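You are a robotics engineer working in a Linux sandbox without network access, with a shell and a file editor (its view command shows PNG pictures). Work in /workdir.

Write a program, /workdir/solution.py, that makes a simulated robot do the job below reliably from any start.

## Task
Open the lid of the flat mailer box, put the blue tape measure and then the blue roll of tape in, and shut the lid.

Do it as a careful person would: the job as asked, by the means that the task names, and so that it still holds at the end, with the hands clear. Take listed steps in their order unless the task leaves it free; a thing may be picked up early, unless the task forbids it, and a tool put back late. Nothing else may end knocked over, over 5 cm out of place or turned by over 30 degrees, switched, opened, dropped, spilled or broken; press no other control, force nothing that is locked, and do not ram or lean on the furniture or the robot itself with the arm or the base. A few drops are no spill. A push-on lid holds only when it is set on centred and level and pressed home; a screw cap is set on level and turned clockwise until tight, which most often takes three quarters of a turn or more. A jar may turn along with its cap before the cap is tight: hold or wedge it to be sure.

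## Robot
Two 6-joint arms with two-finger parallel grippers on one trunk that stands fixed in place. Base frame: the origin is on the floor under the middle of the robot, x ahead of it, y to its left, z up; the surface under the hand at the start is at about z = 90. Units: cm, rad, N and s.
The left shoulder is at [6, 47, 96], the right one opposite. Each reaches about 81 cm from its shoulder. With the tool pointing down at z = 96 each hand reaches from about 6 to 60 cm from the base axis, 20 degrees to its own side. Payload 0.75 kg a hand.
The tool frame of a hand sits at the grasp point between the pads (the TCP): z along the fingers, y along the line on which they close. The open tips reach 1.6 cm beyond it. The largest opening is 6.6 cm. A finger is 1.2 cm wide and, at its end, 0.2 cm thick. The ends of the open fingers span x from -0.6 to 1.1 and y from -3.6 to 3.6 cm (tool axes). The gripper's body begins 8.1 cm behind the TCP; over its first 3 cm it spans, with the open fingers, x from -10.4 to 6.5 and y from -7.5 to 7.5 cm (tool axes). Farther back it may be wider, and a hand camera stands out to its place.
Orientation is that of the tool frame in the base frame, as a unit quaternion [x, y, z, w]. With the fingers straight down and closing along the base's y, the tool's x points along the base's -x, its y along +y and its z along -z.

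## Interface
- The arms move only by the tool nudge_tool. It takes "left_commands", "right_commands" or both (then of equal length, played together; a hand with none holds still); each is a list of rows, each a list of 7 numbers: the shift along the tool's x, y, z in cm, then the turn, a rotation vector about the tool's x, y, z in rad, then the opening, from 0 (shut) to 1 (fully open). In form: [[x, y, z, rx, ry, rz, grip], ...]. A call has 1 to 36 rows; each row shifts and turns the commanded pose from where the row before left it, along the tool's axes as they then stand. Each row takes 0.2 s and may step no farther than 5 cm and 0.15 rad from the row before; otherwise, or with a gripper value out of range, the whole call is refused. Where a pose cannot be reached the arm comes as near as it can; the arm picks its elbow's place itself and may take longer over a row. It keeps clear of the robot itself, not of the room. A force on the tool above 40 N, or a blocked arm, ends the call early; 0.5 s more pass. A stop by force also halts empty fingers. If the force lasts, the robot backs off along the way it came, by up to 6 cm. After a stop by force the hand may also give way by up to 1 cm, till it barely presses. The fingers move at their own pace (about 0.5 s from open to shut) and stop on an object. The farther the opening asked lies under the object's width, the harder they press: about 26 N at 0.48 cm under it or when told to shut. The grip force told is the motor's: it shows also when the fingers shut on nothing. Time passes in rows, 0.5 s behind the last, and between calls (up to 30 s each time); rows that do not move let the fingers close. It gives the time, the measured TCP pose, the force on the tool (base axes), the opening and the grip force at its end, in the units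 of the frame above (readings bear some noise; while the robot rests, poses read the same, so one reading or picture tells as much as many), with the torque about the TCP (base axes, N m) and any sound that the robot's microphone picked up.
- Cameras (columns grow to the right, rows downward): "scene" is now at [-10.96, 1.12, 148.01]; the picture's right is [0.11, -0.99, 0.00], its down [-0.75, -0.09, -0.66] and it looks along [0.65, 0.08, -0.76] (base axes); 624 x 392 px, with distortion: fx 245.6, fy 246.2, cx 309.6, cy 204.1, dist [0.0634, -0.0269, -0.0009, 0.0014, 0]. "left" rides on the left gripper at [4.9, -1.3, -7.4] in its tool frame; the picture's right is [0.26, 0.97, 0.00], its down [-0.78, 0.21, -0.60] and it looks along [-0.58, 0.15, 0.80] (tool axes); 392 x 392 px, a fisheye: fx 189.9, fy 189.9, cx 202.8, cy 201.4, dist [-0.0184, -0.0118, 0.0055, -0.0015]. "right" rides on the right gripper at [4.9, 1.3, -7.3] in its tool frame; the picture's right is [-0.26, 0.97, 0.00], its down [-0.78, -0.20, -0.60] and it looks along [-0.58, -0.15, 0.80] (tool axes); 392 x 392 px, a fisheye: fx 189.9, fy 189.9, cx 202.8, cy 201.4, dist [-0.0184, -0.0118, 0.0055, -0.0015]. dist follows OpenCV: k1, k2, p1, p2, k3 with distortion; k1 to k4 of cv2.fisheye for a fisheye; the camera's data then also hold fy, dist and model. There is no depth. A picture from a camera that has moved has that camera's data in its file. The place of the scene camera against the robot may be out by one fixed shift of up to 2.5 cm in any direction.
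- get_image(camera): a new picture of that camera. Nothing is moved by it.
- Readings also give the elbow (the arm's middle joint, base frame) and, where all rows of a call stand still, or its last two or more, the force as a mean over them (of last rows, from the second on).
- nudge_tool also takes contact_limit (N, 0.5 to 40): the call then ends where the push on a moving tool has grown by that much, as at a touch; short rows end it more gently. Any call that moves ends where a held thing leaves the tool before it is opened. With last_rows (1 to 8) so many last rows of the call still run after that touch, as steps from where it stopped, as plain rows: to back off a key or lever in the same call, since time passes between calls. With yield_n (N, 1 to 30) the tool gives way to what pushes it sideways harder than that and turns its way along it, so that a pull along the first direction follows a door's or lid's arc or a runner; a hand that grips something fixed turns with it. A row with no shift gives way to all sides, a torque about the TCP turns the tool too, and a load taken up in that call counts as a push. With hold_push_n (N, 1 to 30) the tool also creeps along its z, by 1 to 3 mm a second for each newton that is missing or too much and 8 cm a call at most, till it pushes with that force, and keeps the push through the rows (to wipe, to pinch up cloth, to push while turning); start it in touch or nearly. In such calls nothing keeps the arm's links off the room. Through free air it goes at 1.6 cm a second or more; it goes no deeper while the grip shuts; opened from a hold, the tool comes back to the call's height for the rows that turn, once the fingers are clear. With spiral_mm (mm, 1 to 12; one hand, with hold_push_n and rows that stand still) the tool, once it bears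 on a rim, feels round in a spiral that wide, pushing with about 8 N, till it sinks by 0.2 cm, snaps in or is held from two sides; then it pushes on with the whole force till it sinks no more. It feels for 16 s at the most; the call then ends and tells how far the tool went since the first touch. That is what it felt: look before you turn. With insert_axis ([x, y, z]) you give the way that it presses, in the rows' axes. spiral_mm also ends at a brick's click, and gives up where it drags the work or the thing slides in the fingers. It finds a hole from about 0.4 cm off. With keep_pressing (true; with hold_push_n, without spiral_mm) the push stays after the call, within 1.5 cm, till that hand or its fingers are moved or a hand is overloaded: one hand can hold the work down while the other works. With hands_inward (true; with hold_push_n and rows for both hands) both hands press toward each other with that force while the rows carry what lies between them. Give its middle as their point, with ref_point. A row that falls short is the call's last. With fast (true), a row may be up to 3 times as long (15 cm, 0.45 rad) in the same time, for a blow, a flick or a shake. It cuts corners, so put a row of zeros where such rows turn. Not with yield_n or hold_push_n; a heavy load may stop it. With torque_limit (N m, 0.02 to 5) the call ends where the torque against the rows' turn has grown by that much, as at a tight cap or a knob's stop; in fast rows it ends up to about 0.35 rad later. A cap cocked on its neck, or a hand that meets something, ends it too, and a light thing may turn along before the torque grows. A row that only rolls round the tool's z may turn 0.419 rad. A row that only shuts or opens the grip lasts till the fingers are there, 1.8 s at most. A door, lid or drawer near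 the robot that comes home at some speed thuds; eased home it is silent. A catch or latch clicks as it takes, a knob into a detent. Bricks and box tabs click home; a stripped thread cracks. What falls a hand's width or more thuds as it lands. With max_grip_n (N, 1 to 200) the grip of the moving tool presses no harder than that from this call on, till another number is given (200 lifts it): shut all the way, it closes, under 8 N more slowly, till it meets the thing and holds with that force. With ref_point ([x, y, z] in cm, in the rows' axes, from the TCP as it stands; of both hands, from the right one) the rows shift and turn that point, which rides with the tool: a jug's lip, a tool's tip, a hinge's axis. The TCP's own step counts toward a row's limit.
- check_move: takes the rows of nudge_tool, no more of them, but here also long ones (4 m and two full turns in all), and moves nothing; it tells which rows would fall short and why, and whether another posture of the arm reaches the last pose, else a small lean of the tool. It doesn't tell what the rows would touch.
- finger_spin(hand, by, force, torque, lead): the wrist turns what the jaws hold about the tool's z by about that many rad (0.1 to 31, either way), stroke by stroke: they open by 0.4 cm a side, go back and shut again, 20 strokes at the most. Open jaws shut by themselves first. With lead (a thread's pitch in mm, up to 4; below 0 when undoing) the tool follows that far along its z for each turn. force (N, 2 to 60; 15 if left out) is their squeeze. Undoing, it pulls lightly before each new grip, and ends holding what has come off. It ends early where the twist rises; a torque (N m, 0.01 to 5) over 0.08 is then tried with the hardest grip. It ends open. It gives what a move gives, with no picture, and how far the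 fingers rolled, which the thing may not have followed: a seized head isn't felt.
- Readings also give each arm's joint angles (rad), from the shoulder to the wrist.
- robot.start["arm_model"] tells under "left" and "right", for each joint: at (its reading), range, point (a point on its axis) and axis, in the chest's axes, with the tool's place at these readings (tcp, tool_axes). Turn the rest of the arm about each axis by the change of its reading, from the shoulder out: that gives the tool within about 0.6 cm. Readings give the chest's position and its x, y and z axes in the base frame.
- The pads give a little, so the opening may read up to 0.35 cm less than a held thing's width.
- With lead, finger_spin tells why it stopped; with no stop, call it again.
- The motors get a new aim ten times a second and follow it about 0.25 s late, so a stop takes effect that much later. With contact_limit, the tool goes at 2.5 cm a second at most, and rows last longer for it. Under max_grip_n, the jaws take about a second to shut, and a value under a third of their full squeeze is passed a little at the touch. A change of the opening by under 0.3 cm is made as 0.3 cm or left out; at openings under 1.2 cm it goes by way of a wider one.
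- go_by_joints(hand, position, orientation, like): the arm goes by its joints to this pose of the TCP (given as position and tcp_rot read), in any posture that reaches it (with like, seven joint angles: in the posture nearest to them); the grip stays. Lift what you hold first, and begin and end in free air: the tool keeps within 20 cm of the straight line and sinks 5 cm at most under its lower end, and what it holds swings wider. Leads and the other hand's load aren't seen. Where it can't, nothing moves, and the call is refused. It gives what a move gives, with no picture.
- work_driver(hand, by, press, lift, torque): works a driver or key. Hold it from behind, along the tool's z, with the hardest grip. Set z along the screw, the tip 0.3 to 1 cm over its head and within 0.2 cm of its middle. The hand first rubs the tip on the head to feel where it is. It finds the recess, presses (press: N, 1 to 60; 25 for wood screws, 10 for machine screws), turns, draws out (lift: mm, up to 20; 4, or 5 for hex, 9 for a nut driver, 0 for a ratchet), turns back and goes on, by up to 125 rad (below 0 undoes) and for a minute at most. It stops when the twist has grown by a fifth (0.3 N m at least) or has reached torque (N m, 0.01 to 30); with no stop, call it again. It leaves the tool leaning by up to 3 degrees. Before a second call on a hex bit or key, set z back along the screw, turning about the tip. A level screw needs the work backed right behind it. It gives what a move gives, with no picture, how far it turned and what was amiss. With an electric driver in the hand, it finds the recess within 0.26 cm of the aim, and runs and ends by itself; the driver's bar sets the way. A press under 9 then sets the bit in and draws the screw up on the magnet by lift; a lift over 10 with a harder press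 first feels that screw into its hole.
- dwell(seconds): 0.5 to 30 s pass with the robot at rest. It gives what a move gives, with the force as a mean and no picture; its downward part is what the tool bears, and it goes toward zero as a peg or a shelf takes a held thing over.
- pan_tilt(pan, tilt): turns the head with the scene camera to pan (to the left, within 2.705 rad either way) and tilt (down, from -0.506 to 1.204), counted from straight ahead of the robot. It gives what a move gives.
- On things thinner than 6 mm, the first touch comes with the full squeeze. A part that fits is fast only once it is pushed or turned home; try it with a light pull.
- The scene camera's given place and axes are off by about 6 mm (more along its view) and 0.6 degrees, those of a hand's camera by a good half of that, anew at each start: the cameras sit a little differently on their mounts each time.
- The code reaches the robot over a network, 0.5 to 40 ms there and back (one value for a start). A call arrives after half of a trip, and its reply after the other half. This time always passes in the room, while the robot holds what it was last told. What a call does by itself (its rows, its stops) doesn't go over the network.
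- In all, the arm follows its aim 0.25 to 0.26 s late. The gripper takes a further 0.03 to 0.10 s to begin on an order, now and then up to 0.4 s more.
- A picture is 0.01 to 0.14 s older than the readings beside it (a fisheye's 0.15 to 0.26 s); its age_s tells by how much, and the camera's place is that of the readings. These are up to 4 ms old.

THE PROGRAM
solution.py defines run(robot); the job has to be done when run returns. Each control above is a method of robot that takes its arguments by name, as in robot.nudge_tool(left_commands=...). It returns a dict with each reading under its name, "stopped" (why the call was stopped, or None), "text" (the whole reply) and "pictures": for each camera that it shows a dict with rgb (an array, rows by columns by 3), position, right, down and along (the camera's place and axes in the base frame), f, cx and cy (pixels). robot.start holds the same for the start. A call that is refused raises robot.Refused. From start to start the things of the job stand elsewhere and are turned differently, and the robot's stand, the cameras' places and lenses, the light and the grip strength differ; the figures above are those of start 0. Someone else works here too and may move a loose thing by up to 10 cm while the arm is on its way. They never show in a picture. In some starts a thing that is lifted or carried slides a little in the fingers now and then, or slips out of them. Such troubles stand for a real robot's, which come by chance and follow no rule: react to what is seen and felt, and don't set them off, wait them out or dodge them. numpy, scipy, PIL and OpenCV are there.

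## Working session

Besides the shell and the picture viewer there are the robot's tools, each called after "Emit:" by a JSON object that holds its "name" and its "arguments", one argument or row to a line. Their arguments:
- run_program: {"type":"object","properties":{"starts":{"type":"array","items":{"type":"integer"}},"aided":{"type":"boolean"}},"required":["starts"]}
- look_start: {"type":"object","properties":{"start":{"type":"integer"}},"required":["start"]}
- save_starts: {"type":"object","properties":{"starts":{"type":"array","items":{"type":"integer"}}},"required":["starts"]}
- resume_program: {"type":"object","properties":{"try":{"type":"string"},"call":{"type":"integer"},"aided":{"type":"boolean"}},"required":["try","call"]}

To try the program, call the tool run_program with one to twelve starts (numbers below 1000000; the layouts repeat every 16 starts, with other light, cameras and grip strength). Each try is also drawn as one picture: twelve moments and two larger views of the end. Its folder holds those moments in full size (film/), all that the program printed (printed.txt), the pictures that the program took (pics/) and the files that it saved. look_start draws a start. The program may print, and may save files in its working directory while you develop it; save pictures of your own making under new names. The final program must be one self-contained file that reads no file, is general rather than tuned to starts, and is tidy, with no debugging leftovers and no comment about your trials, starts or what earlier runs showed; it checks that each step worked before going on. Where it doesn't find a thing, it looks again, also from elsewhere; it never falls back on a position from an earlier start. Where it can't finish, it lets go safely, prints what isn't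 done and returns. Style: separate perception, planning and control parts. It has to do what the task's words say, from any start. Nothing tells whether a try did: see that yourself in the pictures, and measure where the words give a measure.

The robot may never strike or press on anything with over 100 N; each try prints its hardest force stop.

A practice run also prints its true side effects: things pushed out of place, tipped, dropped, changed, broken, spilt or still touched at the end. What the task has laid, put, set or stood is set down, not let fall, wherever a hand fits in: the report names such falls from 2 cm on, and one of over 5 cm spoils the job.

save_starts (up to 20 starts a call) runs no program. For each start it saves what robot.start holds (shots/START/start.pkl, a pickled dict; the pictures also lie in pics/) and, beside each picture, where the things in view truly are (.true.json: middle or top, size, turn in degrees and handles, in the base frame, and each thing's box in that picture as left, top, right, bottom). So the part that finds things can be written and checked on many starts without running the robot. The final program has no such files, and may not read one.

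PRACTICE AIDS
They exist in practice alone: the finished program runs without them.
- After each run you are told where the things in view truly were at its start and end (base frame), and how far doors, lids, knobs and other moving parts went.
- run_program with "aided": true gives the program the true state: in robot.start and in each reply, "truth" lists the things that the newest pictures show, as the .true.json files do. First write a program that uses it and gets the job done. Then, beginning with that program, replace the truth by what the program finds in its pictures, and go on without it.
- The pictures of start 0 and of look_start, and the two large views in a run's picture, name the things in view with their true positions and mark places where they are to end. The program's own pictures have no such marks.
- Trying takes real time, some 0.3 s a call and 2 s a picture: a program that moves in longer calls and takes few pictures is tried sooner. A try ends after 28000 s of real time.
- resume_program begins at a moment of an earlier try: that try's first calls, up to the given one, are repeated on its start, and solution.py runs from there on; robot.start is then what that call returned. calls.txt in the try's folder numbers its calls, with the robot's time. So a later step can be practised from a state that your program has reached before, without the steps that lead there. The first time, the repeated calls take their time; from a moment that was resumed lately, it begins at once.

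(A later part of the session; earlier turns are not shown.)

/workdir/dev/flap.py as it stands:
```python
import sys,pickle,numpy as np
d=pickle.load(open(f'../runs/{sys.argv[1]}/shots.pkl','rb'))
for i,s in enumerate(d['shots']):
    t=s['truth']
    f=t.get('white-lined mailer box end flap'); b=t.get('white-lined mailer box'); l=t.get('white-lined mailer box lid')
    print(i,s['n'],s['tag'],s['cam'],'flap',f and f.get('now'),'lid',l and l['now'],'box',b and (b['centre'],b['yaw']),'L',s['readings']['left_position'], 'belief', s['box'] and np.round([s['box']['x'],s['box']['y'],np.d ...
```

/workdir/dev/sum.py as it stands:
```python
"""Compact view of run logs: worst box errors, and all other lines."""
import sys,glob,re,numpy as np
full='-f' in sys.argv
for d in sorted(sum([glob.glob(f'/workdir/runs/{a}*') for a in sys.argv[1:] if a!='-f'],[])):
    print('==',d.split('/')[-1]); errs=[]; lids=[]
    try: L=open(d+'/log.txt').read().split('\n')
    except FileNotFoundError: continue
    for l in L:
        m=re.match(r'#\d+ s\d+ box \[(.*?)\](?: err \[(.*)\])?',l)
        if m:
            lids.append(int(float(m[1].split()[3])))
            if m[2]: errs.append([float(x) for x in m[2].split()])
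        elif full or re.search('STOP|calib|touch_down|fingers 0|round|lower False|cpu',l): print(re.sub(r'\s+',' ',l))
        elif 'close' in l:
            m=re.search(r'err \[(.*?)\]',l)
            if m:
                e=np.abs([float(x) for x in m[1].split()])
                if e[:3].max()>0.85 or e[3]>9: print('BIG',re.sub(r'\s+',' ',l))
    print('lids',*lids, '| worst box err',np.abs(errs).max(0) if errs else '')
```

Emit:
{"name": "run_program", "arguments": {
  "starts": [65,81,84,85,86,87,89,90],
  "aided": true
}}

```text
start 65: the program ran to its end; ended at 244 s after 109 calls; force stops 0; side effects: none; picture: runs/019_start65/film.png
truly, at the start (base frame, cm): white-lined mailer box lid middle [42.8, -4.5, 99.0], turned to -0.0 degrees (shut 0.0, open 150.0); tape measure middle [33.9, 31.7, 93.3], turned 115.0 degrees; white-lined mailer box middle [42.8, -4.5, 94.4], turned 87.0 degrees; insulating tape roll middle [43.9, 31.7, 90.9], turned -40.0 degrees; staple gun lever middle [54.8, 35.6, 103.2], turned to -0.0 degrees (shut 0.0, open 22.0); cable reel fourth socket flap middle [56.8, 64.4, 106.4], turned to 0.0 degrees (shut 0.0, open 95.0); cable reel first socket flap middle [60.4, 60.3, 109.6], turned to 0.0 degrees (shut 0.0, open 95.0); tape gun middle [42.6, -69.9, 93.3], turned -86.0 degrees; staple gun middle [54.5, 33.6, 96.1], turned -99.0 degrees; tape gun tape roll middle [49.8, -63.8, 92.8], turned to 0.1 degrees (shut 0.0, open 360.0); white-lined mailer box end flap middle [32.4, 19.4, 94.6], turned to 43.0 degrees (shut 0.0, open 120.0); cable reel third socket flap middle [58.8, 62.0, 100.9], turned to -0.0 degrees (shut 0.0, open 95.0); cable reel second socket flap middle [62.5, 58.0, 104.1],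 turned to -0.0 degrees (shut 0.0, open 95.0); tape gun pressure roller middle [47.0, -75.3, 93.6], turned to -0.0 degrees (shut 0.0, open 360.0); tape gun middle [63.8, -48.6, 93.3], turned -112.0 degrees; staple gun magazine slider middle [52.9, 23.4, 91.6], slid to 0.0 (shut 0.0, open 9.0)
truly, at the end (base frame, cm): white-lined mailer box lid middle [41.7, -4.4, 99.0], turned to -0.0 degrees (shut 0.0, open 150.0); tape measure middle [45.1, 5.7, 93.7], turned 118.0 degrees; white-lined mailer box middle [41.7, -4.4, 94.4], turned 89.0 degrees; insulating tape roll middle [36.8, -0.3, 91.3], turned -62.0 degrees; staple gun lever middle [54.8, 35.6, 103.2], turned to -0.0 degrees (shut 0.0, open 22.0); marker cap middle [42.8, -86.0, 91.0], turned -84.0 degrees; sachet middle [42.8, -94.5, 90.8]; cable reel fourth socket flap middle [56.8, 64.4, 106.4], turned to 0.0 degrees (shut 0.0, open 95.0); cable reel first socket flap middle [60.4, 60.3, 109.6], turned to 0.0 degrees (shut 0.0, open 95.0); staple gun middle [54.5, 33.6, 96.1], turned -99.0 degrees; tape gun middle [42.6, -69.9, 93.3], turned -86.0 degrees; white-lined mailer box end flap middle [30.5, 19.0, 94.6], turned to 43.0 degrees (shut 0.0, open 120.0); cable reel third socket flap middle [58.8, 62.0, 100.9], turned to -0.0 degrees (shut 0.0, open 95.0); tape gun pressure roller middle [47.0, -75.3, 93.6], turned to -0.0 degrees (shut 0.0, open 360.0); sachet middle [36.4, -111.4, 90.8]; cable reel second socket flap middle [62.5, 58.0, 104.1], turned to -0.0 degrees (shut 0.0, open 95.0)
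truly, parts that move: white-lined mailer box lid turns from 0 (shut) to 150 (open) degrees: -0 at the start, -0 to 150 on the way, -0 at the end; staple gun lever turns from 0 (shut) to 22 (open) degrees: -0 at the start, -0 to -0 on the way, -0 at the end; cable reel fourth socket flap turns from 0 (shut) to 95 (open) degrees: 0 at the start, 0 to 0 on the way, 0 at the end; cable reel first socket flap turns from 0 (shut) to 95 (open) degrees: 0 at the start, 0 to 0 on the way, 0 at the end; tape gun tape roll turns from 0 (shut) to 360 (open) degrees: 0.1 at the start, 0.1 to 0.1 on the way, 0.1 at the end; white-lined mailer box end flap turns from 0 (shut) to 120 (open) degrees: 43 at the start, 43 to 43 on the way, 43 at the end; cable reel third socket flap turns from 0 (shut) to 95 (open) degrees: -0 at the start, -0 to -0 on the way, -0 at the end; cable reel second socket flap turns from 0 (shut) to 95 (open) degrees: -0 at the start, -0 to -0 on the way, -0 at the end
Done: both things are in the box, and its lid is shut.

start 81: the program ran to its end; ended at 261 s after 113 calls; force stops 0; side effects: none; picture: runs/019_start81/film.png
truly, at the start (base frame, cm): white-lined mailer box lid middle [42.8, -4.5, 99.0], turned to -0.0 degrees (shut 0.0, open 150.0); tape measure middle [33.9, 31.7, 93.3], turned 115.0 degrees; white-lined mailer box middle [42.8, -4.5, 94.4], turned 87.0 degrees; insulating tape roll middle [43.9, 31.7, 90.9], turned -40.0 degrees; staple gun lever middle [54.8, 35.6, 103.2], turned to -0.0 degrees (shut 0.0, open 22.0); cable reel fourth socket flap middle [56.8, 64.4, 106.4], turned to 0.0 degrees (shut 0.0, open 95.0); cable reel first socket flap middle [60.4, 60.3, 109.6], turned to 0.0 degrees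 (shut 0.0, open 95.0); tape gun middle [42.6, -69.9, 93.3], turned -86.0 degrees; staple gun middle [54.5, 33.6, 96.1], turned -99.0 degrees; tape gun tape roll middle [49.8, -63.8, 92.8], turned to 0.1 degrees (shut 0.0, open 360.0); white-lined mailer box end flap middle [32.4, 19.4, 94.6], turned to 43.0 degrees (shut 0.0, open 120.0); cable reel third socket flap middle [58.8, 62.0, 100.9], turned to -0.0 degrees (shut 0.0, open 95.0); cable reel second socket flap middle [62.5, 58.0, 104.1], turned to -0.0 degrees (shut 0.0, open 95.0); tape gun middle [63.8, -48.6, 93.3], turned -112.0 degrees; staple gun magazine slider middle [52.9, 23.4, 91.6], slid to 0.0 (shut 0.0, open 9.0); cable reel drum middle [65.4, 66.3, 105.2], turned to 0.0 degrees (shut 0.0, open 360.0)
truly, at the end (base frame, cm): white-lined mailer box lid middle [42.3, -4.8, 99.0], turned to -0.0 degrees (shut 0.0, open 150.0); tape measure middle [38.2, -4.1, 93.7], turned 107.0 degrees; white-lined mailer box middle [42.3, -4.8, 94.4], turned 88.0 degrees; insulating tape roll middle [46.5, 4.3, 91.3], turned -48.0 degrees; staple gun lever middle [54.8, 35.6, 103.2], turned to -0.0 degrees (shut 0.0, open 22.0); marker cap middle [42.8, -86.0, 91.0], turned -84.0 degrees; sachet middle [42.8, -94.5, 90.8]; cable reel fourth socket flap middle [56.8, 64.4, 106.4], turned to 0.0 degrees (shut 0.0, open 95.0); cable reel first socket flap middle [60.4, 60.3, 109.6], turned to 0.0 degrees (shut 0.0, open 95.0); staple gun middle [54.5, 33.6, 96.1], turned -99.0 degrees; tape gun middle [42.6, -69.9, 93.3], turned -86.0 degrees; white-lined mailer box end flap middle [31.6, 19.0, 94.6], turned to 43.0 degrees (shut 0.0, open 120.0); cable reel third socket flap middle [58.8, 62.0, 100.9], turned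 to -0.0 degrees (shut 0.0, open 95.0); tape gun pressure roller middle [47.0, -75.3, 93.6], turned to -0.0 degrees (shut 0.0, open 360.0); sachet middle [36.4, -111.4, 90.8]; cable reel second socket flap middle [62.5, 58.0, 104.1], turned to -0.0 degrees (shut 0.0, open 95.0)
truly, parts that move: white-lined mailer box lid turns from 0 (shut) to 150 (open) degrees: -0 at the start, -0 to 150 on the way, -0 at the end; staple gun lever turns from 0 (shut) to 22 (open) degrees: -0 at the start, -0 to -0 on the way, -0 at the end; cable reel fourth socket flap turns from 0 (shut) to 95 (open) degrees: 0 at the start, 0 to 0 on the way, 0 at the end; cable reel first socket flap turns from 0 (shut) to 95 (open) degrees: 0 at the start, 0 to 0 on the way, 0 at the end; tape gun tape roll turns from 0 (shut) to 360 (open) degrees: 0.1 at the start, 0.1 to 0.1 on the way, 0.1 at the end; white-lined mailer box end flap turns from 0 (shut) to 120 (open) degrees: 43 at the start, 43 to 43 on the way, 43 at the end; cable reel third socket flap turns from 0 (shut) to 95 (open) degrees: -0 at the start, -0 to -0 on the way, -0 at the end; cable reel second socket flap turns from 0 (shut) to 95 (open) degrees: -0 at the start, -0 to -0 on the way, -0 at the end
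Done: both things are in the box, and its lid is shut.

start 84: the program ran to its end; ended at 199 s after 96 calls; force stops 0; side effects: none; picture: runs/019_start84/film.png
truly, at the start (base frame, cm): white-lined mailer box lid middle [39.0, -13.3, 99.0], turned to -0.0 degrees (shut 0.0, open 150.0); tape measure middle [29.8, 31.4, 93.3], turned -51.0 degrees; white-lined mailer box middle [39.0, -13.3, 94.4], turned -90.0 degrees; insulating tape roll middle [37.4, 18.8, 90.9], turned 80.0 degrees; cable reel fourth socket flap middle [56.8, 59.4, 106.4], turned to 0.0 degrees (shut 0.0, open 95.0); white-lined mailer box end flap middle [50.6, -36.5, 94.6], turned to 43.0 degrees (shut 0.0, open 120.0); cable reel first socket flap middle [60.4, 55.3, 109.6], turned to 0.0 degrees (shut 0.0, open 95.0); staple gun lever middle [54.8, 30.6, 103.2], turned to -0.0 degrees (shut 0.0, open 22.0); cable reel third socket flap middle [58.8, 57.0, 100.9], turned to -0.0 degrees (shut 0.0, open 95.0); cable reel second socket flap middle [62.5, 53.0, 104.1], turned to -0.0 degrees (shut 0.0, open 95.0); staple gun middle [54.5, 28.6, 96.1], turned -99.0 degrees; tape gun middle [42.6, -74.9, 93.3], turned -86.0 degrees; tape gun tape roll middle [49.8, -68.8, 92.8], turned to 0.1 degrees (shut 0.0, open 360.0); order box long front flap middle [60.4, -25.0, 104.6], turned to 108.0 degrees (shut 0.0, open 190.0); cable reel drum middle [65.4, 61.3, 105.2], turned to 0.0 degrees (shut 0.0, open 360.0); tape gun middle [63.8, -53.6, 93.3], turned -112.0 degrees
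truly, at the end (base frame, cm): white-lined mailer box lid middle [39.3, -13.3, 99.0], turned to -0.0 degrees (shut 0.0, open 150.0); white-lined mailer box middle [39.3, -13.3, 94.4], turned -89.0 degrees; insulating tape roll middle [45.1, -4.3, 91.3], turned 36.0 degrees; cable reel fourth socket flap middle [56.8, 59.4, 106.4], turned to 0.0 degrees (shut 0.0, open 95.0); white-lined mailer box end flap middle [51.2, -36.4, 94.6], turned to 43.0 degrees (shut 0.0, open 120.0); cable reel first socket flap middle [60.4, 55.3, 109.6], turned to 0.0 degrees (shut 0.0, open 95.0); staple gun lever middle [54.8, 30.6, 103.2], turned to -0.0 degrees (shut 0.0, open 22.0); cable reel third socket flap middle [58.8, 57.0, 100.9], turned to -0.0 degrees (shut 0.0, open 95.0); cable reel second socket flap middle [62.5, 53.0, 104.1], turned to -0.0 degrees (shut 0.0, open 95.0); staple gun middle [54.5, 28.6, 96.1], turned -99.0 degrees; tape gun middle [42.6, -74.9, 93.3], turned -86.0 degrees; tape gun tape roll middle [49.8, -68.8, 92.8], turned to 0.1 degrees (shut 0.0, open 360.0); order box long front flap middle [60.4, -25.0, 104.6], turned to 108.0 degrees (shut 0.0, open 190.0); cable reel drum middle [65.4, 61.3, 105.2], turned to 0.0 degrees (shut 0.0, open 360.0); tape gun middle [63.8, -53.6, 93.3], turned -112.0 degrees; order box short right flap middle [70.0, -37.7, 104.2], turned to 102.0 degrees (shut 0.0, open 190.0)
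truly, parts that move: white-lined mailer box lid turns from 0 (shut) to 150 (open) degrees: -0 at the start, -0 to 99.9 on the way, -0 at the end; cable reel fourth socket flap turns from 0 (shut) to 95 (open) degrees: 0 at the start, 0 to 0 on the way, 0 at the end; white-lined mailer box end flap turns from 0 (shut) to 120 (open) degrees: 43 at the start, 43 to 43 on the way, 43 at the end; cable reel first socket flap turns from 0 (shut) to 95 (open) degrees: 0 at the start, 0 to 0 on the way, 0 at the end; staple gun lever turns from 0 (shut) to 22 (open) degrees: -0 at the start, -0 to -0 on the way, -0 at the end; cable reel third socket flap turns from 0 (shut) to 95 (open) degrees: -0 at the start, -0 to -0 on the way, -0 at the end; cable reel second socket flap turns from 0 (shut) to 95 (open) degrees: -0 at the start, -0 to -0 on the way, -0 at the end; tape gun tape roll turns from 0 (shut) to 360 (open) degrees: 0.1 at the start, 0.1 to 0.1 on the way, 0.1 at the end
Done: both things are in the box, and its lid is shut.

start 85: the program ran to its end; ended at 265 s after 126 calls; force stops 0; side effects: none; picture: runs/019_start85/film.png
truly, at the start (base frame, cm): white-lined mailer box lid middle [43.7, -9.6, 99.0], turned to -0.0 degrees (shut 0.0, open 150.0); tape measure middle [42.6, 19.8, 93.3], turned 93.0 degrees; white-lined mailer box middle [43.7, -9.6, 94.4], turned 97.0 degrees; insulating tape roll middle [50.4, 23.1, 90.9], turned -23.0 degrees; staple gun lever middle [59.8, 35.6, 103.2], turned to -0.0 degrees (shut 0.0, open 22.0); tape gun middle [47.6, -69.9, 93.3], turned -86.0 degrees; cable reel fourth socket flap middle [61.8, 64.4, 106.4], turned to 0.0 degrees (shut 0.0, open 95.0); tape gun tape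 roll middle [54.8, -63.8, 92.8], turned to 0.1 degrees (shut 0.0, open 360.0); staple gun middle [59.5, 33.6, 96.1], turned -99.0 degrees; cable reel first socket flap middle [65.4, 60.3, 109.6], turned to 0.0 degrees (shut 0.0, open 95.0); cable reel third socket flap middle [63.8, 62.0, 100.9], turned to -0.0 degrees (shut 0.0, open 95.0); cable reel second socket flap middle [67.5, 58.0, 104.1], turned to -0.0 degrees (shut 0.0, open 95.0); white-lined mailer box end flap middle [29.3, 12.1, 94.6], turned to 43.0 degrees (shut 0.0, open 120.0); tape gun pressure roller middle [52.0, -75.3, 93.6], turned to -0.0 degrees (shut 0.0, open 360.0); staple gun magazine slider middle [57.9, 23.4, 91.6], slid to 0.0 (shut 0.0, open 9.0); tape gun middle [68.8, -48.6, 93.3], turned -112.0 degrees
truly, at the end (base frame, cm): white-lined mailer box lid middle [43.6, -9.8, 99.0], turned to -0.0 degrees (shut 0.0, open 150.0); tape measure middle [35.4, 2.6, 93.7], turned -86.0 degrees; white-lined mailer box middle [43.6, -9.8, 94.4], turned 97.0 degrees; insulating tape roll middle [47.9, 2.2, 91.3], turned -56.0 degrees; staple gun lever middle [59.8, 35.6, 103.2], turned to -0.0 degrees (shut 0.0, open 22.0); marker cap middle [47.8, -86.0, 91.0], turned -84.0 degrees; sachet middle [47.8, -94.5, 90.8]; cable reel fourth socket flap middle [61.8, 64.4, 106.4], turned to 0.0 degrees (shut 0.0, open 95.0); staple gun middle [59.5, 33.6, 96.1], turned -99.0 degrees; cable reel first socket flap middle [65.4, 60.3, 109.6], turned to 0.0 degrees (shut 0.0, open 95.0); tape gun middle [47.6, -69.9, 93.3], turned -86.0 degrees; sachet middle [41.4, -111.4, 90.8]; cable reel third socket flap middle [63.8, 62.0, 100.9], turned to -0.0 degrees (shut 0.0, open 95.0); tape gun pressure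 roller middle [52.0, -75.3, 93.6], turned to -0.0 degrees (shut 0.0, open 360.0); cable reel second socket flap middle [67.5, 58.0, 104.1], turned to -0.0 degrees (shut 0.0, open 95.0); white-lined mailer box end flap middle [29.2, 11.9, 94.6], turned to 43.0 degrees (shut 0.0, open 120.0)
truly, parts that move: white-lined mailer box lid turns from 0 (shut) to 150 (open) degrees: -0 at the start, -0 to 150 on the way, -0 at the end; staple gun lever turns from 0 (shut) to 22 (open) degrees: -0 at the start, -0 to -0 on the way, -0 at the end; cable reel fourth socket flap turns from 0 (shut) to 95 (open) degrees: 0 at the start, 0 to 0 on the way, 0 at the end; tape gun tape roll turns from 0 (shut) to 360 (open) degrees: 0.1 at the start, 0.1 to 0.1 on the way, 0.1 at the end; cable reel first socket flap turns from 0 (shut) to 95 (open) degrees: 0 at the start, 0 to 0 on the way, 0 at the end; cable reel third socket flap turns from 0 (shut) to 95 (open) degrees: -0 at the start, -0 to -0 on the way, -0 at the end; cable reel second socket flap turns from 0 (shut) to 95 (open) degrees: -0 at the start, -0 to -0 on the way, -0 at the end; white-lined mailer box end flap turns from 0 (shut) to 120 (open) degrees: 43 at the start, 43 to 43 on the way, 43 at the end
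Done: both things are in the box, and its lid is shut.

start 86: the program ran to its end; ended at 203 s after 93 calls; force stops 0; side effects: none; picture: runs/019_start86/film.png
truly, at the start (base frame, cm): white-lined mailer box lid middle [38.0, -4.7, 99.0], turned to -0.0 degrees (shut 0.0, open 150.0); tape measure middle [46.1, 37.3, 93.3], turned 30.0 degrees; white-lined mailer box middle [38.0, -4.7, 94.4], turned -97.0 degrees; insulating tape roll middle [42.2, 23.4, 90.9], turned 95.0 degrees; staple gun lever middle [54.8, 40.6, 103.2], turned to -0.0 degrees (shut 0.0, open 22.0); tape gun middle [42.6, -64.9, 93.3], turned -86.0 degrees; white-lined mailer box end flap middle [46.5, -29.3, 94.6], turned to 43.0 degrees (shut 0.0, open 120.0); tape gun tape roll middle [49.8, -58.8, 92.8], turned to 0.1 degrees (shut 0.0, open 360.0); staple gun middle [54.5, 38.6, 96.1], turned -99.0 degrees; cable reel first socket flap middle [60.4, 65.3, 109.6], turned to 0.0 degrees (shut 0.0, open 95.0); cable reel fourth socket flap middle [56.8, 69.4, 106.4], turned to 0.0 degrees (shut 0.0, open 95.0); tape gun pressure roller middle [47.0, -70.3, 93.6], turned to -0.0 degrees (shut 0.0, open 360.0); cable reel second socket flap middle [62.5, 63.0, 104.1], turned to -0.0 degrees (shut 0.0, open 95.0); staple gun magazine slider middle [52.9, 28.4, 91.6], slid to 0.0 (shut 0.0, open 9.0); cable reel third socket flap middle [58.8, 67.0, 100.9], turned to -0.0 degrees (shut 0.0, open 95.0); tape gun middle [63.8, -43.6, 93.3], turned -112.0 degrees
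truly, at the end (base frame, cm): white-lined mailer box lid middle [37.9, -4.8, 99.0], turned to -0.0 degrees (shut 0.0, open 150.0); tape measure middle [44.8, 1.3, 93.7], turned -51.0 degrees; white-lined mailer box middle [37.9, -4.8, 94.4], turned -97.0 degrees; insulating tape roll middle [35.8, 5.7, 91.3], turned 101.0 degrees; staple gun lever middle [54.8, 40.6, 103.2], turned to -0.0 degrees (shut 0.0, open 22.0); tape gun middle [42.6, -64.9, 93.3], turned -86.0 degrees; white-lined mailer box end flap middle [46.4, -29.3, 94.6], turned to 43.0 degrees (shut 0.0, open 120.0); staple gun middle [54.5, 38.6, 96.1], turned -99.0 degrees; tape gun tape roll middle [49.8, -58.8, 92.8], turned to 0.1 degrees (shut 0.0, open 360.0); cable reel first socket flap middle [60.4, 65.3, 109.6], turned to 0.0 degrees (shut 0.0, open 95.0); cable reel fourth socket flap middle [56.8, 69.4, 106.4], turned to 0.0 degrees (shut 0.0, open 95.0); tape gun pressure roller middle [47.0, -70.3, 93.6], turned to -0.0 degrees (shut 0.0, open 360.0); staple gun magazine slider middle [52.9, 28.4, 91.6], slid to 0.0 (shut 0.0, open 9.0); cable reel second socket flap middle [62.5, 63.0, 104.1], turned to -0.0 degrees (shut 0.0, open 95.0); cable reel third socket flap middle [58.8, 67.0, 100.9], turned to -0.0 degrees (shut 0.0, open 95.0); tape gun middle [63.8, -43.6, 93.3], turned -112.0 degrees
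truly, parts that move: white-lined mailer box lid turns from 0 (shut) to 150 (open) degrees: -0 at the start, -0 to 100.9 on the way, -0 at the end; staple gun lever turns from 0 (shut) to 22 (open) degrees: -0 at the start, -0 to -0 on the way, -0 at the end; white-lined mailer box end flap turns from 0 (shut) to 120 (open) degrees: 43 at the start, 43 to 43 on the way, 43 at the end; tape gun tape roll turns from 0 (shut) to 360 (open) degrees: 0.1 at the start, 0.1 to 0.1 on the way, 0.1 at the end; cable reel first socket flap turns from 0 (shut) to 95 (open) degrees: 0 at the start, 0 to 0 on the way, 0 at the end; cable reel fourth socket flap turns from 0 (shut) to 95 (open) degrees: 0 at the start, 0 to 0 on the way, 0 at the end; tape gun pressure roller turns from 0 (shut) to 360 (open) degrees: -0 at the start, -0 to -0 on the way, -0 at the end; cable reel second socket flap turns from 0 (shut) to 95 (open) degrees: -0 at the start, -0 to -0 on the way, -0 at the end
Done: both things are in the box, and its lid is shut.

start 87: the program ran to its end; ended at 210 s after 97 calls; force stops 0; side effects: none; picture: runs/019_start87/film.png
truly, at the start (base frame, cm): white-lined mailer box lid middle [39.8, -11.1, 99.0], turned to -0.0 degrees (shut 0.0, open 150.0); tape measure middle [38.6, 37.4, 93.3], turned 111.0 degrees; white-lined mailer box middle [39.8, -11.1, 94.4], turned -90.0 degrees; insulating tape roll middle [46.0, 19.0, 90.9], turned -172.0 degrees; cable reel fourth socket flap middle [56.8, 59.4, 106.4], turned to 0.0 degrees (shut 0.0, open 95.0); cable reel first socket flap middle [60.4, 55.3, 109.6], turned to 0.0 degrees (shut 0.0, open 95.0); staple gun lever middle [54.8, 30.6, 103.2], turned to -0.0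 degrees (shut 0.0, open 22.0); white-lined mailer box end flap middle [51.6, -34.3, 94.6], turned to 43.0 degrees (shut 0.0, open 120.0); cable reel third socket flap middle [58.8, 57.0, 100.9], turned to -0.0 degrees (shut 0.0, open 95.0); cable reel second socket flap middle [62.5, 53.0, 104.1], turned to -0.0 degrees (shut 0.0, open 95.0); staple gun middle [54.5, 28.6, 96.1], turned -99.0 degrees; tape gun middle [42.6, -74.9, 93.3], turned -86.0 degrees; tape gun tape roll middle [49.8, -68.8, 92.8], turned to 0.1 degrees (shut 0.0, open 360.0); order box long front flap middle [60.4, -25.0, 104.6], turned to 108.0 degrees (shut 0.0, open 190.0); cable reel drum middle [65.4, 61.3, 105.2], turned to 0.0 degrees (shut 0.0, open 360.0); tape gun middle [63.8, -53.6, 93.3], turned -112.0 degrees
truly, at the end (base frame, cm): white-lined mailer box lid middle [40.0, -11.1, 99.0], turned to -0.0 degrees (shut 0.0, open 150.0); tape measure middle [46.2, -2.6, 93.7], turned 134.0 degrees; white-lined mailer box middle [40.0, -11.1, 94.4], turned -89.0 degrees; insulating tape roll middle [36.8, 0.2, 91.3], turned -177.0 degrees; cable reel fourth socket flap middle [56.8, 59.4, 106.4], turned to 0.0 degrees (shut 0.0, open 95.0); cable reel first socket flap middle [60.4, 55.3, 109.6], turned to 0.0 degrees (shut 0.0, open 95.0); staple gun lever middle [54.8, 30.6, 103.2], turned to -0.0 degrees (shut 0.0, open 22.0); white-lined mailer box end flap middle [52.0, -34.2, 94.6], turned to 43.0 degrees (shut 0.0, open 120.0); cable reel third socket flap middle [58.8, 57.0, 100.9], turned to -0.0 degrees (shut 0.0, open 95.0); cable reel second socket flap middle [62.5, 53.0, 104.1], turned to -0.0 degrees (shut 0.0, open 95.0); staple gun middle [54.5, 28.6, 96.1],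 turned -99.0 degrees; tape gun middle [42.6, -74.9, 93.3], turned -86.0 degrees; tape gun tape roll middle [49.8, -68.8, 92.8], turned to 0.1 degrees (shut 0.0, open 360.0); order box long front flap middle [60.4, -25.0, 104.6], turned to 108.0 degrees (shut 0.0, open 190.0); cable reel drum middle [65.4, 61.3, 105.2], turned to 0.0 degrees (shut 0.0, open 360.0); tape gun middle [63.8, -53.6, 93.3], turned -112.0 degrees
truly, parts that move: white-lined mailer box lid turns from 0 (shut) to 150 (open) degrees: -0 at the start, -0 to 104.6 on the way, -0 at the end; cable reel fourth socket flap turns from 0 (shut) to 95 (open) degrees: 0 at the start, 0 to 0 on the way, 0 at the end; cable reel first socket flap turns from 0 (shut) to 95 (open) degrees: 0 at the start, 0 to 0 on the way, 0 at the end; staple gun lever turns from 0 (shut) to 22 (open) degrees: -0 at the start, -0 to -0 on the way, -0 at the end; white-lined mailer box end flap turns from 0 (shut) to 120 (open) degrees: 43 at the start, 43 to 43 on the way, 43 at the end; cable reel third socket flap turns from 0 (shut) to 95 (open) degrees: -0 at the start, -0 to -0 on the way, -0 at the end; cable reel second socket flap turns from 0 (shut) to 95 (open) degrees: -0 at the start, -0 to -0 on the way, -0 at the end; tape gun tape roll turns from 0 (shut) to 360 (open) degrees: 0.1 at the start, 0.1 to 0.1 on the way, 0.1 at the end
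Done: both things are in the box, and its lid is shut.

start 89: the program ran to its end; ended at 425 s after 196 calls; force stops 0; side effects: mailer flap was changed; picture: runs/019_start89/film.png
truly, at the start (base frame, cm): white-lined mailer box lid middle [42.3, -16.0, 99.0], turned to -0.0 degrees (shut 0.0, open 150.0); tape measure middle [31.4, 27.3, 93.3], turned 10.0 degrees; white-lined mailer box middle [42.3, -16.0, 94.4], turned 85.0 degrees; insulating tape roll middle [30.2, 19.9, 90.9], turned 92.0 degrees; cable reel fourth socket flap middle [56.8, 59.4, 106.4], turned to 0.0 degrees (shut 0.0, open 95.0); cable reel first socket flap middle [60.4, 55.3, 109.6], turned to 0.0 degrees (shut 0.0, open 95.0); staple gun lever middle [54.8, 30.6, 103.2], turned to -0.0 degrees (shut 0.0, open 22.0); cable reel third socket flap middle [58.8, 57.0, 100.9], turned to -0.0 degrees (shut 0.0, open 95.0); cable reel second socket flap middle [62.5, 53.0, 104.1], turned to -0.0 degrees (shut 0.0, open 95.0); staple gun middle [54.5, 28.6, 96.1], turned -99.0 degrees; tape gun middle [42.6, -74.9, 93.3], turned -86.0 degrees; tape gun tape roll middle [49.8, -68.8, 92.8], turned to 0.1 degrees (shut 0.0, open 360.0); order box long front flap middle [60.4, -25.0, 104.6], turned to 108.0 degrees (shut 0.0, open 190.0); cable reel drum middle [65.4, 61.3, 105.2], turned to 0.0 degrees (shut 0.0, open 360.0); tape gun middle [63.8, -53.6, 93.3], turned -112.0 degrees; order box short right flap middle [70.0, -37.7, 104.2], turned to 102.0 degrees (shut 0.0, open 190.0)
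truly, at the end (base frame, cm): white-lined mailer box lid middle [40.7, -16.8, 99.0], turned to -0.0 degrees (shut 0.0, open 150.0); tape measure middle [47.0, -7.1, 93.7], turned -47.0 degrees; white-lined mailer box middle [40.7, -16.8, 94.4], turned 90.0 degrees; insulating tape roll middle [39.8, -7.0, 91.3], turned 140.0 degrees; cable reel fourth socket flap middle [56.8, 59.4, 106.4], turned to 0.0 degrees (shut 0.0, open 95.0); marker cap middle [42.8, -91.0, 91.0], turned -84.0 degrees; cable reel first socket flap middle [60.4, 55.3, 109.6], turned to 0.0 degrees (shut 0.0, open 95.0); staple gun lever middle [54.8, 30.6, 103.2], turned to -0.0 degrees (shut 0.0, open 22.0); tape gun middle [42.6, -74.9, 93.3], turned -86.0 degrees; cable reel third socket flap middle [58.8, 57.0, 100.9], turned to -0.0 degrees (shut 0.0, open 95.0); tape gun pressure roller middle [47.0, -80.3, 93.6], turned to -0.0 degrees (shut 0.0, open 360.0); cable reel second socket flap middle [62.5, 53.0, 104.1], turned to -0.0 degrees (shut 0.0, open 95.0); staple gun middle [54.5, 28.6, 96.1], turned -99.0 degrees; marker pen middle [48.2, -90.4, 90.8], turned -84.0 degrees; cable reel drum middle [65.4, 61.3, 105.2], turned to 0.0 degrees (shut 0.0, open 360.0); sachet middle [36.4, -116.4, 90.8]
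truly, parts that move: white-lined mailer box lid turns from 0 (shut) to 150 (open) degrees: -0 at the start, -0 to 150 on the way, -0 at the end; cable reel fourth socket flap turns from 0 (shut) to 95 (open) degrees: 0 at the start, 0 to 0 on the way, 0 at the end; cable reel first socket flap turns from 0 (shut) to 95 (open) degrees: 0 at the start, 0 to 0 on the way, 0 at the end; staple gun lever turns from 0 (shut) to 22 (open) degrees: -0 at the start, -0 to -0 on the way, -0 at the end; cable reel third socket flap turns from 0 (shut) to 95 (open) degrees: -0 at the start, -0 to -0 on the way, -0 at the end; cable reel second socket flap turns from 0 (shut) to 95 (open) degrees: -0 at the start, -0 to -0 on the way, -0 at the end; tape gun tape roll turns from 0 (shut) to 360 (open) degrees: 0.1 at the start, 0.1 to 0.1 on the way, 0.1 at the end; order box long front flap turns from 0 (shut) to 190 (open) degrees: 108 at the start, 108 to 108 on the way, 108 at the end
Trying the roll of tape again: the left hand was stopped: stopped in row 18 (left hand): the held thing left the tool; the commanded pose is now the measured one.
Trying the roll of tape again: the fingers closed to 0.0 cm.
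Trying the roll of tape again: the fingers closed to 0.0 cm.
Trying the lid again: lost sight of the box.
Done: both things are in the box, and its lid is shut.

start 90: the program ran to its end; ended at 271 s after 123 calls; force stops 0; side effects: none; picture: runs/019_start90/film.png
truly, at the start (base frame, cm): white-lined mailer box lid middle [44.7, -11.2, 99.0], turned to -0.0 degrees (shut 0.0, open 150.0); tape measure middle [51.2, 35.1, 93.3], turned -137.0 degrees; white-lined mailer box middle [44.7, -11.2, 94.4], turned 89.0 degrees; insulating tape roll middle [48.0, 22.2, 90.9], turned 73.0 degrees; staple gun lever middle [59.8, 35.6, 103.2], turned to -0.0 degrees (shut 0.0, open 22.0); tape gun middle [47.6, -69.9, 93.3], turned -86.0 degrees; cable reel fourth socket flap middle [61.8, 64.4, 106.4], turned to 0.0 degrees (shut 0.0, open 95.0); tape gun tape roll middle [54.8, -63.8, 92.8], turned to 0.1 degrees (shut 0.0, open 360.0); staple gun middle [59.5, 33.6, 96.1], turned -99.0 degrees; cable reel first socket flap middle [65.4, 60.3, 109.6], turned to 0.0 degrees (shut 0.0, open 95.0); cable reel third socket flap middle [63.8, 62.0, 100.9], turned to -0.0 degrees (shut 0.0, open 95.0); cable reel second socket flap middle [67.5, 58.0, 104.1], turned to -0.0 degrees (shut 0.0, open 95.0); white-lined mailer box end flap middle [33.7, 12.4, 94.6], turned to 43.0 degrees (shut 0.0, open 120.0); tape gun pressure roller middle [52.0, -75.3, 93.6], turned to -0.0 degrees (shut 0.0, open 360.0); tape gun middle [68.8, -48.6, 93.3], turned -112.0 degrees; staple gun magazine slider middle [57.9, 23.4, 91.6], slid to 0.0 (shut 0.0, open 9.0)
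truly, at the end (base frame, cm): white-lined mailer box lid middle [44.6, -11.2, 99.0], turned to -0.0 degrees (shut 0.0, open 150.0); tape measure middle [51.3, -2.0, 93.7], turned 145.0 degrees; white-lined mailer box middle [44.6, -11.2, 94.4], turned 89.0 degrees; insulating tape roll middle [42.0, 1.2, 91.3], turned 66.0 degrees; staple gun lever middle [59.8, 35.6, 103.2], turned to -0.0 degrees (shut 0.0, open 22.0); marker cap middle [47.8, -86.0, 91.0], turned -84.0 degrees; sachet middle [47.8, -94.5, 90.8]; cable reel fourth socket flap middle [61.8, 64.4, 106.4], turned to 0.0 degrees (shut 0.0, open 95.0); tape gun middle [47.6, -69.9, 93.3], turned -86.0 degrees; cable reel first socket flap middle [65.4, 60.3, 109.6], turned to 0.0 degrees (shut 0.0, open 95.0); staple gun middle [59.5, 33.6, 96.1], turned -99.0 degrees; sachet middle [41.4, -111.4, 90.8]; tape gun pressure roller middle [52.0, -75.3, 93.6], turned to -0.0 degrees (shut 0.0, open 360.0); cable reel third socket flap middle [63.8, 62.0, 100.9], turned to -0.0 degrees (shut 0.0, open 95.0); marker pen middle [53.2, -85.4, 90.8], turned -84.0 degrees; cable reel second socket flap middle [67.5, 58.0, 104.1], turned to -0.0 degrees (shut 0.0, open 95.0)
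truly, parts that move: white-lined mailer box lid turns from 0 (shut) to 150 (open) degrees: -0 at the start, -0 to 150 on the way, -0 at the end; staple gun lever turns from 0 (shut) to 22 (open) degrees: -0 at the start, -0 to -0 on the way, -0 at the end; cable reel fourth socket flap turns from 0 (shut) to 95 (open) degrees: 0 at the start, 0 to 0 on the way, 0 at the end; tape gun tape roll turns from 0 (shut) to 360 (open) degrees: 0.1 at the start, 0.1 to 0.1 on the way, 0.1 at the end; cable reel first socket flap turns from 0 (shut) to 95 (open) degrees: 0 at the start, 0 to 0 on the way, 0 at the end; cable reel third socket flap turns from 0 (shut) to 95 (open) degrees: -0 at the start, -0 to -0 on the way, -0 at the end; cable reel second socket flap turns from 0 (shut) to 95 (open) degrees: -0 at the start, -0 to -0 on the way, -0 at the end; white-lined mailer box end flap turns from 0 (shut) to 120 (open) degrees: 43 at the start, 43 to 43 on the way, 43 at the end
Done: both things are in the box, and its lid is shut.
```

```bash
cd /workdir/dev; python sum.py -f 019_start89; python flap.py 019_start89 | cut -c1-170; python sum.py 019_ | grep -E "==|lids|STOP"
```

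```text
== 019_start89
#2 s0 find_box [ 42.1 -16.8 -5. 0. ] err [-0.2 -0.8 -0. 0. ] offset [ 0. 0. -0.6]
#3 s1 survey roll [29.5 19.2 90. 0. ] err [-0.7 -0.7 0. 0. ] tape [30.5 26.5 90. 12.4] err [-0.9 -0.8 0. 2.4]
#6 s2 calibrate True [ 42.7 -15.8 -5. 0. ] err [ 0.4 0.2 -0. 0. ] offset [ 0.6 1. -0.6]
#10 s4 survey roll [30.2 20.2 90. 0. ] err [-0. 0.3 0. 0. ] tape [31.2 27.5 90. 12.2] err [-0.2 0.2 0. 2.2]
#18 s6 forked left 20.5 [ 27.6 20.4 13.2 6. -1.2 -1.2 -1.2 -1.2 -1.2 -8.4 -15.6 -22.8 -30. ] [ 10. 10. 10. 0. 0. 0. 0. 0. 0. 0. -10. -10. -10.]
#34 s14 survey roll [30.1 20.2 90. 0. ] err [-0.1 0.3 0. 0. ] tape [31.2 27.5 90. 12.4] err [-0.2 0.2 0. 2.4]
#37 s15 close tape [30.8 27. 90.6 9.1] err [-0.6 -0.3 0.6 -0.9] hand [ 28.1 26.9 104. ]
#40 s16 close tape [30.4 27. 90.8 8.1] err [-1. -0.3 0.8 -1.9] hand [ 30.1 27. 100.7]
#42 s16 lower True [-0.1 0.1 0.2] [-1.8 -2.1 7. ]
#45 s16 fingers 0 3.19 at [29.9 27. 95.8] lean 45
#52 s17 touch_down [ 0.3 -0. 1.3] aim [ 0. -0. 0.2] [ 7.9 -11.6 14.4]
#53 s17 fingers 5.25 5.26 at [46.8 -5. 95.5] lean 44
#56 s18 close tape [ 47.3 -6.1 91.1 -52.4] err [-0.7 0.6 0.7 -2.4] hand [ 46.9 -5. 102.8]
#60 s20 survey roll [30.1 20.2 90. 0. ] err [-0.1 0.3 0. 0. ]
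#63 s21 close roll [29.6 20.2 90.7 0. ] err [-0.6 0.3 0.7 0. ] hand [ 27.6 22.8 100.1]
#67 s22 close roll [29.6 20.1 90.7 0. ] err [-0.6 0.2 0.7 0. ] hand [28. 21.9 95.7]
#69 s22 lower True [ 0. -0. -0.] [ 1. -0.4 6.6]
#75 s22 fingers 0 5.22 at [29.5 20.3 93. ] lean 20
 #78 STOP stopped in row 18 (left hand): the held thing left the tool; the commanded pose is now the measured one 
#79 s23 fingers 6.6 6.57 at [ 35.8 3.1 107.1] lean 19
#84 s25 survey
#87 s26 round tape [ 47.3 -6.1 91.1 -52.4] err [-0.7 0.6 0.7 -2.4] roll [32.5 5.4 90. 0. ] err [-0.4 -1.6 0. 0. ]
#91 s27 close roll [33. 7.9 91.1 0. ] err [0.1 0.9 1.1 0. ] hand [ 34.9 8.2 100.3]
#95 s28 close roll [32.8 7.8 91. 0. ] err [-0.1 0.8 1. 0. ] hand [ 34.6 11.3 101.4]
#99 s29 close roll [32.7 8. 91.2 0. ] err [-0.2 1. 1.2 0. ] hand [33.9 9.8 96.2]
#102 s29 lower True [-0.1 0. 0.2] [ 1.6 -2.4 5.2]
#106 s29 fingers 0 0.0 at [32.9 8. 93.8] lean 21
#107 s29 fingers 6.6 6.59 at [32.9 8.1 93.8] lean 21
#111 s31 survey
#114 s32 round tape [ 47.3 -6.1 91.1 -52.4] err [ 0.4 0.7 0.7 -4.4] roll [28.1 7.9 90.8 0. ] err [-0.4 0.1 0.8 0. ]
#117 s33 close roll [28.5 8.6 91. 0. ] err [0. 0.8 1. 0. ] hand [ 30.5 10.3 100.5]
#121 s34 close roll [28.7 9. 91.4 0. ] err [0.2 1.2 1.4 0. ] hand [30.2 10.2 96.2]
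#126 s34 lower True [ 0.1 -0.1 1. ] [ 1.8 -2.4 5.6]
#132 s34 fingers 0 0.0 at [28.8 9. 93.8] lean 20
#133 s34 fingers 6.6 6.59 at [28.8 8.9 93.7] lean 20
#137 s36 survey
#140 s37 round tape [ 47.3 -6.1 91.1 -52.4] err [ 0.3 1. 0.7 -5.4] roll [29.2 7. 90.5 0. ] err [-0.4 -0.2 0.5 0. ]
#143 s38 close roll [29.7 8.3 90.8 0. ] err [0.1 1.1 0.8 0. ] hand [ 31. 10.5 100.7]
#147 s39 close roll [29.5 8.2 90.8 0. ] err [-0.1 1. 0.8 0. ] hand [30.8 10.3 96. ]
#149 s39 lower True [ 0. -0. 0.1] [ 2.7 -0.5 6.4]
#153 s39 fingers 0 4.96 at [29.5 8.4 93. ] lean 28
#164 s40 touch_down [ 0.3 -0.6 0.7] aim [-0. 0. -1.2] [ 5.7 -10.6 16. ]
#165 s40 fingers 6.6 6.55 at [38.8 -5.9 93.5] lean 30
#168 s41 close roll [39.3 -6.5 91.2 76.9] err [-0.5 0.5 0.8 0. ] hand [ 38.5 -5.6 101.1]
#169 s41 fingers 6.6 6.55 at [ 38.5 -5.6 101.1] lean 28
#177 s43 forked left 23 [-8.4 -8.4 -1.2 -1.2 -1.2 -1.2 -1.2 -1.2 -1.2 -1.2 -1.2 6. 6. ] [10. 10. 10. 10. 10. 10. 10. 10. 10. 10. 10. 10. 20.]
#190 s49 forked left 23 [6. 6.] [20. 20.]
cpu 84

lids 0 0 0 16 47 83 120 149 150 149 149 150 149 149 150 150 150 150 149 128 95 0 0 0 0 | worst box err [0.4 0.2 0.7 5.6]
0 2 find_box scene flap None lid -0.0 box ([42.3, -16.0, 94.4], 85.0) L [30.03, 47.0, 115.8] belief None
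1 3 survey scene flap None lid -0.0 box ([42.3, -16.0, 94.4], 85.0) L [30.03, 47.0, 115.8] belief [ 42.1 -16.8  -5. ]
2 6 calibrate scene flap 43.0 lid -0.0 box ([42.3, -16.0, 94.4], 85.0) L [29.92, -3.66, 105.76] belief [ 42.1 -16.8  -5. ]
3 9 follow_box scene flap 43.0 lid -0.0 box ([42.3, -16.0, 94.4], 85.0) L [30.43, 46.8, 115.55] belief [ 42.7 -15.8  -5. ]
4 10 survey scene flap 43.0 lid -0.0 box ([42.3, -16.0, 94.4], 85.0) L [30.43, 46.8, 115.55] belief [ 42.7 -15.8  -5. ]
5 12 follow_box scene flap 43.0 lid -0.0 box ([42.3, -16.0, 94.4], 85.0) L [30.28, 46.91, 115.52] belief [ 42.7 -15.8  -5. ]
6 15 follow_box scene flap 43.0 lid -0.0 box ([42.3, -16.0, 94.4], 85.0) L [49.3, 8.07, 101.93] belief [ 42.7 -15.8  -5.1]
7 20 follow_box scene flap 43.0 lid 15.6 box ([42.1, -16.0, 94.4], 85.0) L [47.92, 2.07, 107.01] belief [ 42.7 -15.9  -5.1]
8 22 follow_box scene flap 43.0 lid 48.0 box ([41.7, -16.0, 94.4], 86.0) L [39.73, 3.27, 115.76] belief [ 42.5 -15.8  -4.5]
9 24 follow_box scene flap 43.0 lid 81.7 box ([41.4, -15.9, 94.4], 87.0) L [27.84, 3.62, 118.44] belief [ 42.  -15.9  -3.7]
10 26 follow_box scene flap 43.0 lid 126.0 box ([41.3, -16.0, 94.4], 87.0) L [17.63, 3.39, 115.14] belief [ 41.8 -15.8  -3. ]
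11 28 follow_box scene flap 43.0 lid 150.0 box ([41.3, -16.0, 94.4], 87.0) L [10.57, 3.08, 109.12] belief [ 41.7 -15.8  -3.2]
12 30 follow_box scene flap 43.0 lid 150.0 box ([41.3, -16.0, 94.4], 87.0) L [11.51, 9.03, 112.54] belief [ 41.1 -16.   -3.4]
13 33 follow_box scene flap 43.0 lid 150.0 box ([41.3, -16.0, 94.4], 87.0) L [29.77, 47.02, 115.59] belief [ 41.1 -16.   -3.6]
14 34 survey scene flap 43.0 lid 150.0 box ([41.3, -16.0, 94.4], 87.0) L [29.77, 47.02, 115.59] belief [ 41.1 -15.9  -3.4]
15 37 look_closely left flap 43.0 lid 150.0 box ([41.3, -16.0, 94.4], 87.0) L [28.1, 26.91, 103.99] belief [ 41.1 -15.9  -3.4]
16 40 look_closely left flap 43.0 lid 150.0 box ([41.3, -16.0, 94.4], 87.0) L [30.11, 27.04, 100.67] belief [ 41.1 -15.9  -3.4]
17 46 follow_box scene flap 43.0 lid 150.0 box ([41.3, -16.0, 94.4], 87.0) L [29.95, 26.96, 95.75] belief [ 41.1 -15.9  -3.4]
18 56 look_closely left flap 43.0 lid 150.0 box ([41.3, -16.0, 94.4], 87.0) L [46.89, -5.01, 102.85] belief [ 41.1 -15.9  -3.5]
19 59 follow_box scene flap 43.0 lid 150.0 box ([41.3, -16.0, 94.4], 87.0) L [30.28, 47.02, 115.51] belief [ 41.1 -15.9  -3.5]
20 60 survey scene flap 43.0 lid 150.0 box ([41.3, -16.0, 94.4], 87.0) L [30.28, 47.02, 115.51] belief [ 41.2 -16.   -3.6]
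21 63 look_closely left flap 43.0 lid 150.0 box ([41.3, -16.0, 94.4], 87.0) L [27.55, 22.82, 100.07] belief [ 41.2 -16.   -3.6]
22 67 look_closely left flap 43.0 lid 150.0 box ([41.3, -16.0, 94.4], 87.0) L [27.99, 21.91, 95.71] belief [ 41.2 -16.   -3.6]
23 76 follow_box scene flap 43.0 lid 150.0 box ([41.3, -16.0, 94.4], 87.0) L [29.5, 20.27, 92.97] belief [ 41.2 -16.   -3.6]
24 83 follow_box scene flap 77.4 lid 150.0 box ([41.3, -16.0, 94.4], 87.0) L [30.34, 47.25, 115.45] belief [ 41.1 -16.   -3.4]
25 84 survey scene flap 77.4 lid 150.0 box ([41.3, -16.0, 94.4], 87.0) L [30.34, 47.25, 115.45] belief [ 41.2 -16.1  -3.5]
26 87 look_round left flap 77.4 lid 150.0 box ([41.3, -16.0, 94.4], 87.0) L [26.59, 23.59, 106.19] belief [ 41.2 -16.1  -3.5]
27 91 look_closely left flap 77.4 lid 150.0 box ([41.3, -16.0, 94.4], 87.0) L [34.9, 8.2, 100.26] belief [ 41.2 -16.1  -3.5]
28 95 look_closely left flap 77.4 lid 150.0 box ([41.3, -16.0, 94.4], 87.0) L [34.61, 11.26, 101.39] belief [ 41.2 -16.1  -3.5]
29 99 look_closely left flap 86.9 lid 150.0 box ([41.3, -16.0, 94.4], 87.0) L [33.93, 9.75, 96.23] belief [ 41.2 -16.1  -3.5]
30 110 follow_box scene flap 120.0 lid 150.0 box ([40.5, -16.3, 94.4], 89.0) L [30.16, 47.17, 115.29] belief [ 41.2 -16.1  -3.5]
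31 111 survey scene flap 120.0 lid 150.0 box ([40.5, -16.3, 94.4], 89.0) L [30.16, 47.17, 115.29] belief [ 40.4 -16.3  -1.3]
32 114 look_round left flap 120.0 lid 150.0 box ([40.5, -16.3, 94.4], 89.0) L [30.54, 11.23, 105.1] belief [ 40.4 -16.3  -1.3]
33 117 look_closely left flap 120.0 lid 150.0 box ([40.5, -16.3, 94.4], 89.0) L [30.49, 10.35, 100.52] belief [ 40.4 -16.3  -1.3]
34 121 look_closely left flap 120.0 lid 150.0 box ([40.5, -16.3, 94.4], 89.0) L [30.17, 10.25, 96.2] belief [ 40.4 -16.3  -1.3]
35 136 follow_box scene flap 120.0 lid 150.0 box ([40.7, -16.8, 94.4], 90.0) L [30.08, 47.24, 115.4] belief [ 40.4 -16.3  -1.3]
36 137 survey scene flap 120.0 lid 150.0 box ([40.7, -16.8, 94.4], 90.0) L [30.08, 47.24, 115.4] belief [ 40.4 -16.8  -0.6]
37 140 look_round left flap 120.0 lid 150.0 box ([40.7, -16.8, 94.4], 90.0) L [26.4, 12.72, 106.14] belief [ 40.4 -16.8  -0.6]
38 143 look_closely left flap 120.0 lid 150.0 box ([40.7, -16.8, 94.4], 90.0) L [31.02, 10.52, 100.67] belief [ 40.4 -16.8  -0.6]
39 147 look_closely left flap 120.0 lid 150.0 box ([40.7, -16.8, 94.4], 90.0) L [30.82, 10.34, 96.0] belief [ 40.4 -16.8  -0.6]
40 154 follow_box scene flap 120.0 lid 150.0 box ([40.7, -16.8, 94.4], 90.0) L [29.48, 8.44, 93.04] belief [ 40.4 -16.8  -0.6]
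41 168 look_closely left flap 120.0 lid 150.0 box ([40.7, -16.8, 94.4], 90.0) L [38.49, -5.61, 101.08] belief [ 40.5 -16.8  -0.6]
42 172 follow_box scene flap 120.0 lid 150.0 box ([40.7, -16.8, 94.4], 90.0) L [30.34, 47.04, 115.41] belief [ 40.5 -16.8  -0.6]
43 174 follow_box scene flap 120.0 lid 150.0 box ([40.7, -16.8, 94.4], 90.0) L [7.96, 9.85, 111.37] belief [ 40.5 -16.9  -0.7]
44 179 follow_box scene flap 120.0 lid 127.9 box ([40.7, -16.8, 94.4], 90.0) L [15.18, 2.5, 117.94] belief [ 40.5 -16.8  -0.6]
45 181 follow_box scene flap 120.0 lid 94.9 box ([40.7, -16.8, 94.4], 90.0) L [27.21, 2.64, 121.8] belief [ 40.8 -16.9   0.2]
46 183 follow_box scene flap 120.0 lid 48.3 box ([40.7, -16.8, 94.4], 90.0) L [39.0, 2.7, 117.73] belief [ 40.8 -16.7   0.2]
47 184 follow_box scene flap 120.0 lid 48.3 box ([40.7, -16.8, 94.4], 90.0) L [39.0, 2.7, 117.73] belief [ 40.8 -16.7   0.2]
48 186 follow_box scene flap 120.0 lid -0.0 box ([40.7, -16.8, 94.4], 90.0) L [39.15, 9.65, 115.65] belief [ 40.8 -16.7   0.2]
49 188 follow_box scene flap 120.0 lid -0.0 box ([40.7, -16.8, 94.4], 90.0) L [46.93, 9.42, 100.0] belief [ 41.1 -16.7  -0. ]
50 192 follow_box scene flap 120.0 lid -0.0 box ([40.7, -16.8, 94.4], 90.0) L [49.4, 2.44, 99.2] belief [ 41.1 -16.7  -0.1]
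51 194 follow_box scene flap 120.0 lid -0.0 box ([40.7, -16.8, 94.4], 90.0) L [47.18, 9.01, 98.33] belief [ 41.  -16.7   0. ]
== 019_start65
lids 0 0 0 19 48 81 116 150 150 150 150 149 150 150 149 130 98 47 21 0 0 | worst box err [0.4 0.3 0.7 2.1]
== 019_start81
lids 0 0 0 20 50 85 120 149 150 150 150 150 150 150 150 129 99 63 20 0 0 | worst box err [0.6 0.2 1.5 3.4]
== 019_start84
lids 0 0 0 16 42 72 102 101 102 101 102 103 86 41 15 0 0 | worst box err [0.7 0.2 1.6 3.9]
== 019_start85
 #47 STOP stopped in row 3 (left hand): the force on the tool changed by as much as was asked; the commanded pose now lies on the row's line, as far along as the tool got 15
lids 0 0 0 22 51 86 128 149 150 150 150 150 150 150 150 129 97 62 25 0 0 | worst box err [0.6 0.6 1.3 2.5]
== 019_start86
lids 0 0 0 22 50 77 101 102 101 101 102 102 91 47 21 0 0 | worst box err [0.2 0.3 0.4 2.2]
== 019_start87
lids 0 0 0 20 47 75 105 107 107 107 106 109 89 45 18 0 0 | worst box err [1.1 0.9 0.8 4.8]
== 019_start89
 #78 STOP stopped in row 18 (left hand): the held thing left the tool; the commanded pose is now the measured one 
lids 0 0 0 16 47 83 120 149 150 149 149 150 149 149 150 150 150 150 149 128 95 0 0 0 0 | worst box err [0.4 0.2 0.7 5.6]
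== 019_start90
lids 0 0 0 18 50 84 116 150 150 150 150 149 150 149 149 125 94 53 21 0 0 | worst box err [0.5 0.6 0.9 5.2]
```

```bash
cd /workdir/dev; python shots.py 019_start89 25 29 34 46
```

```text
(no output)
```

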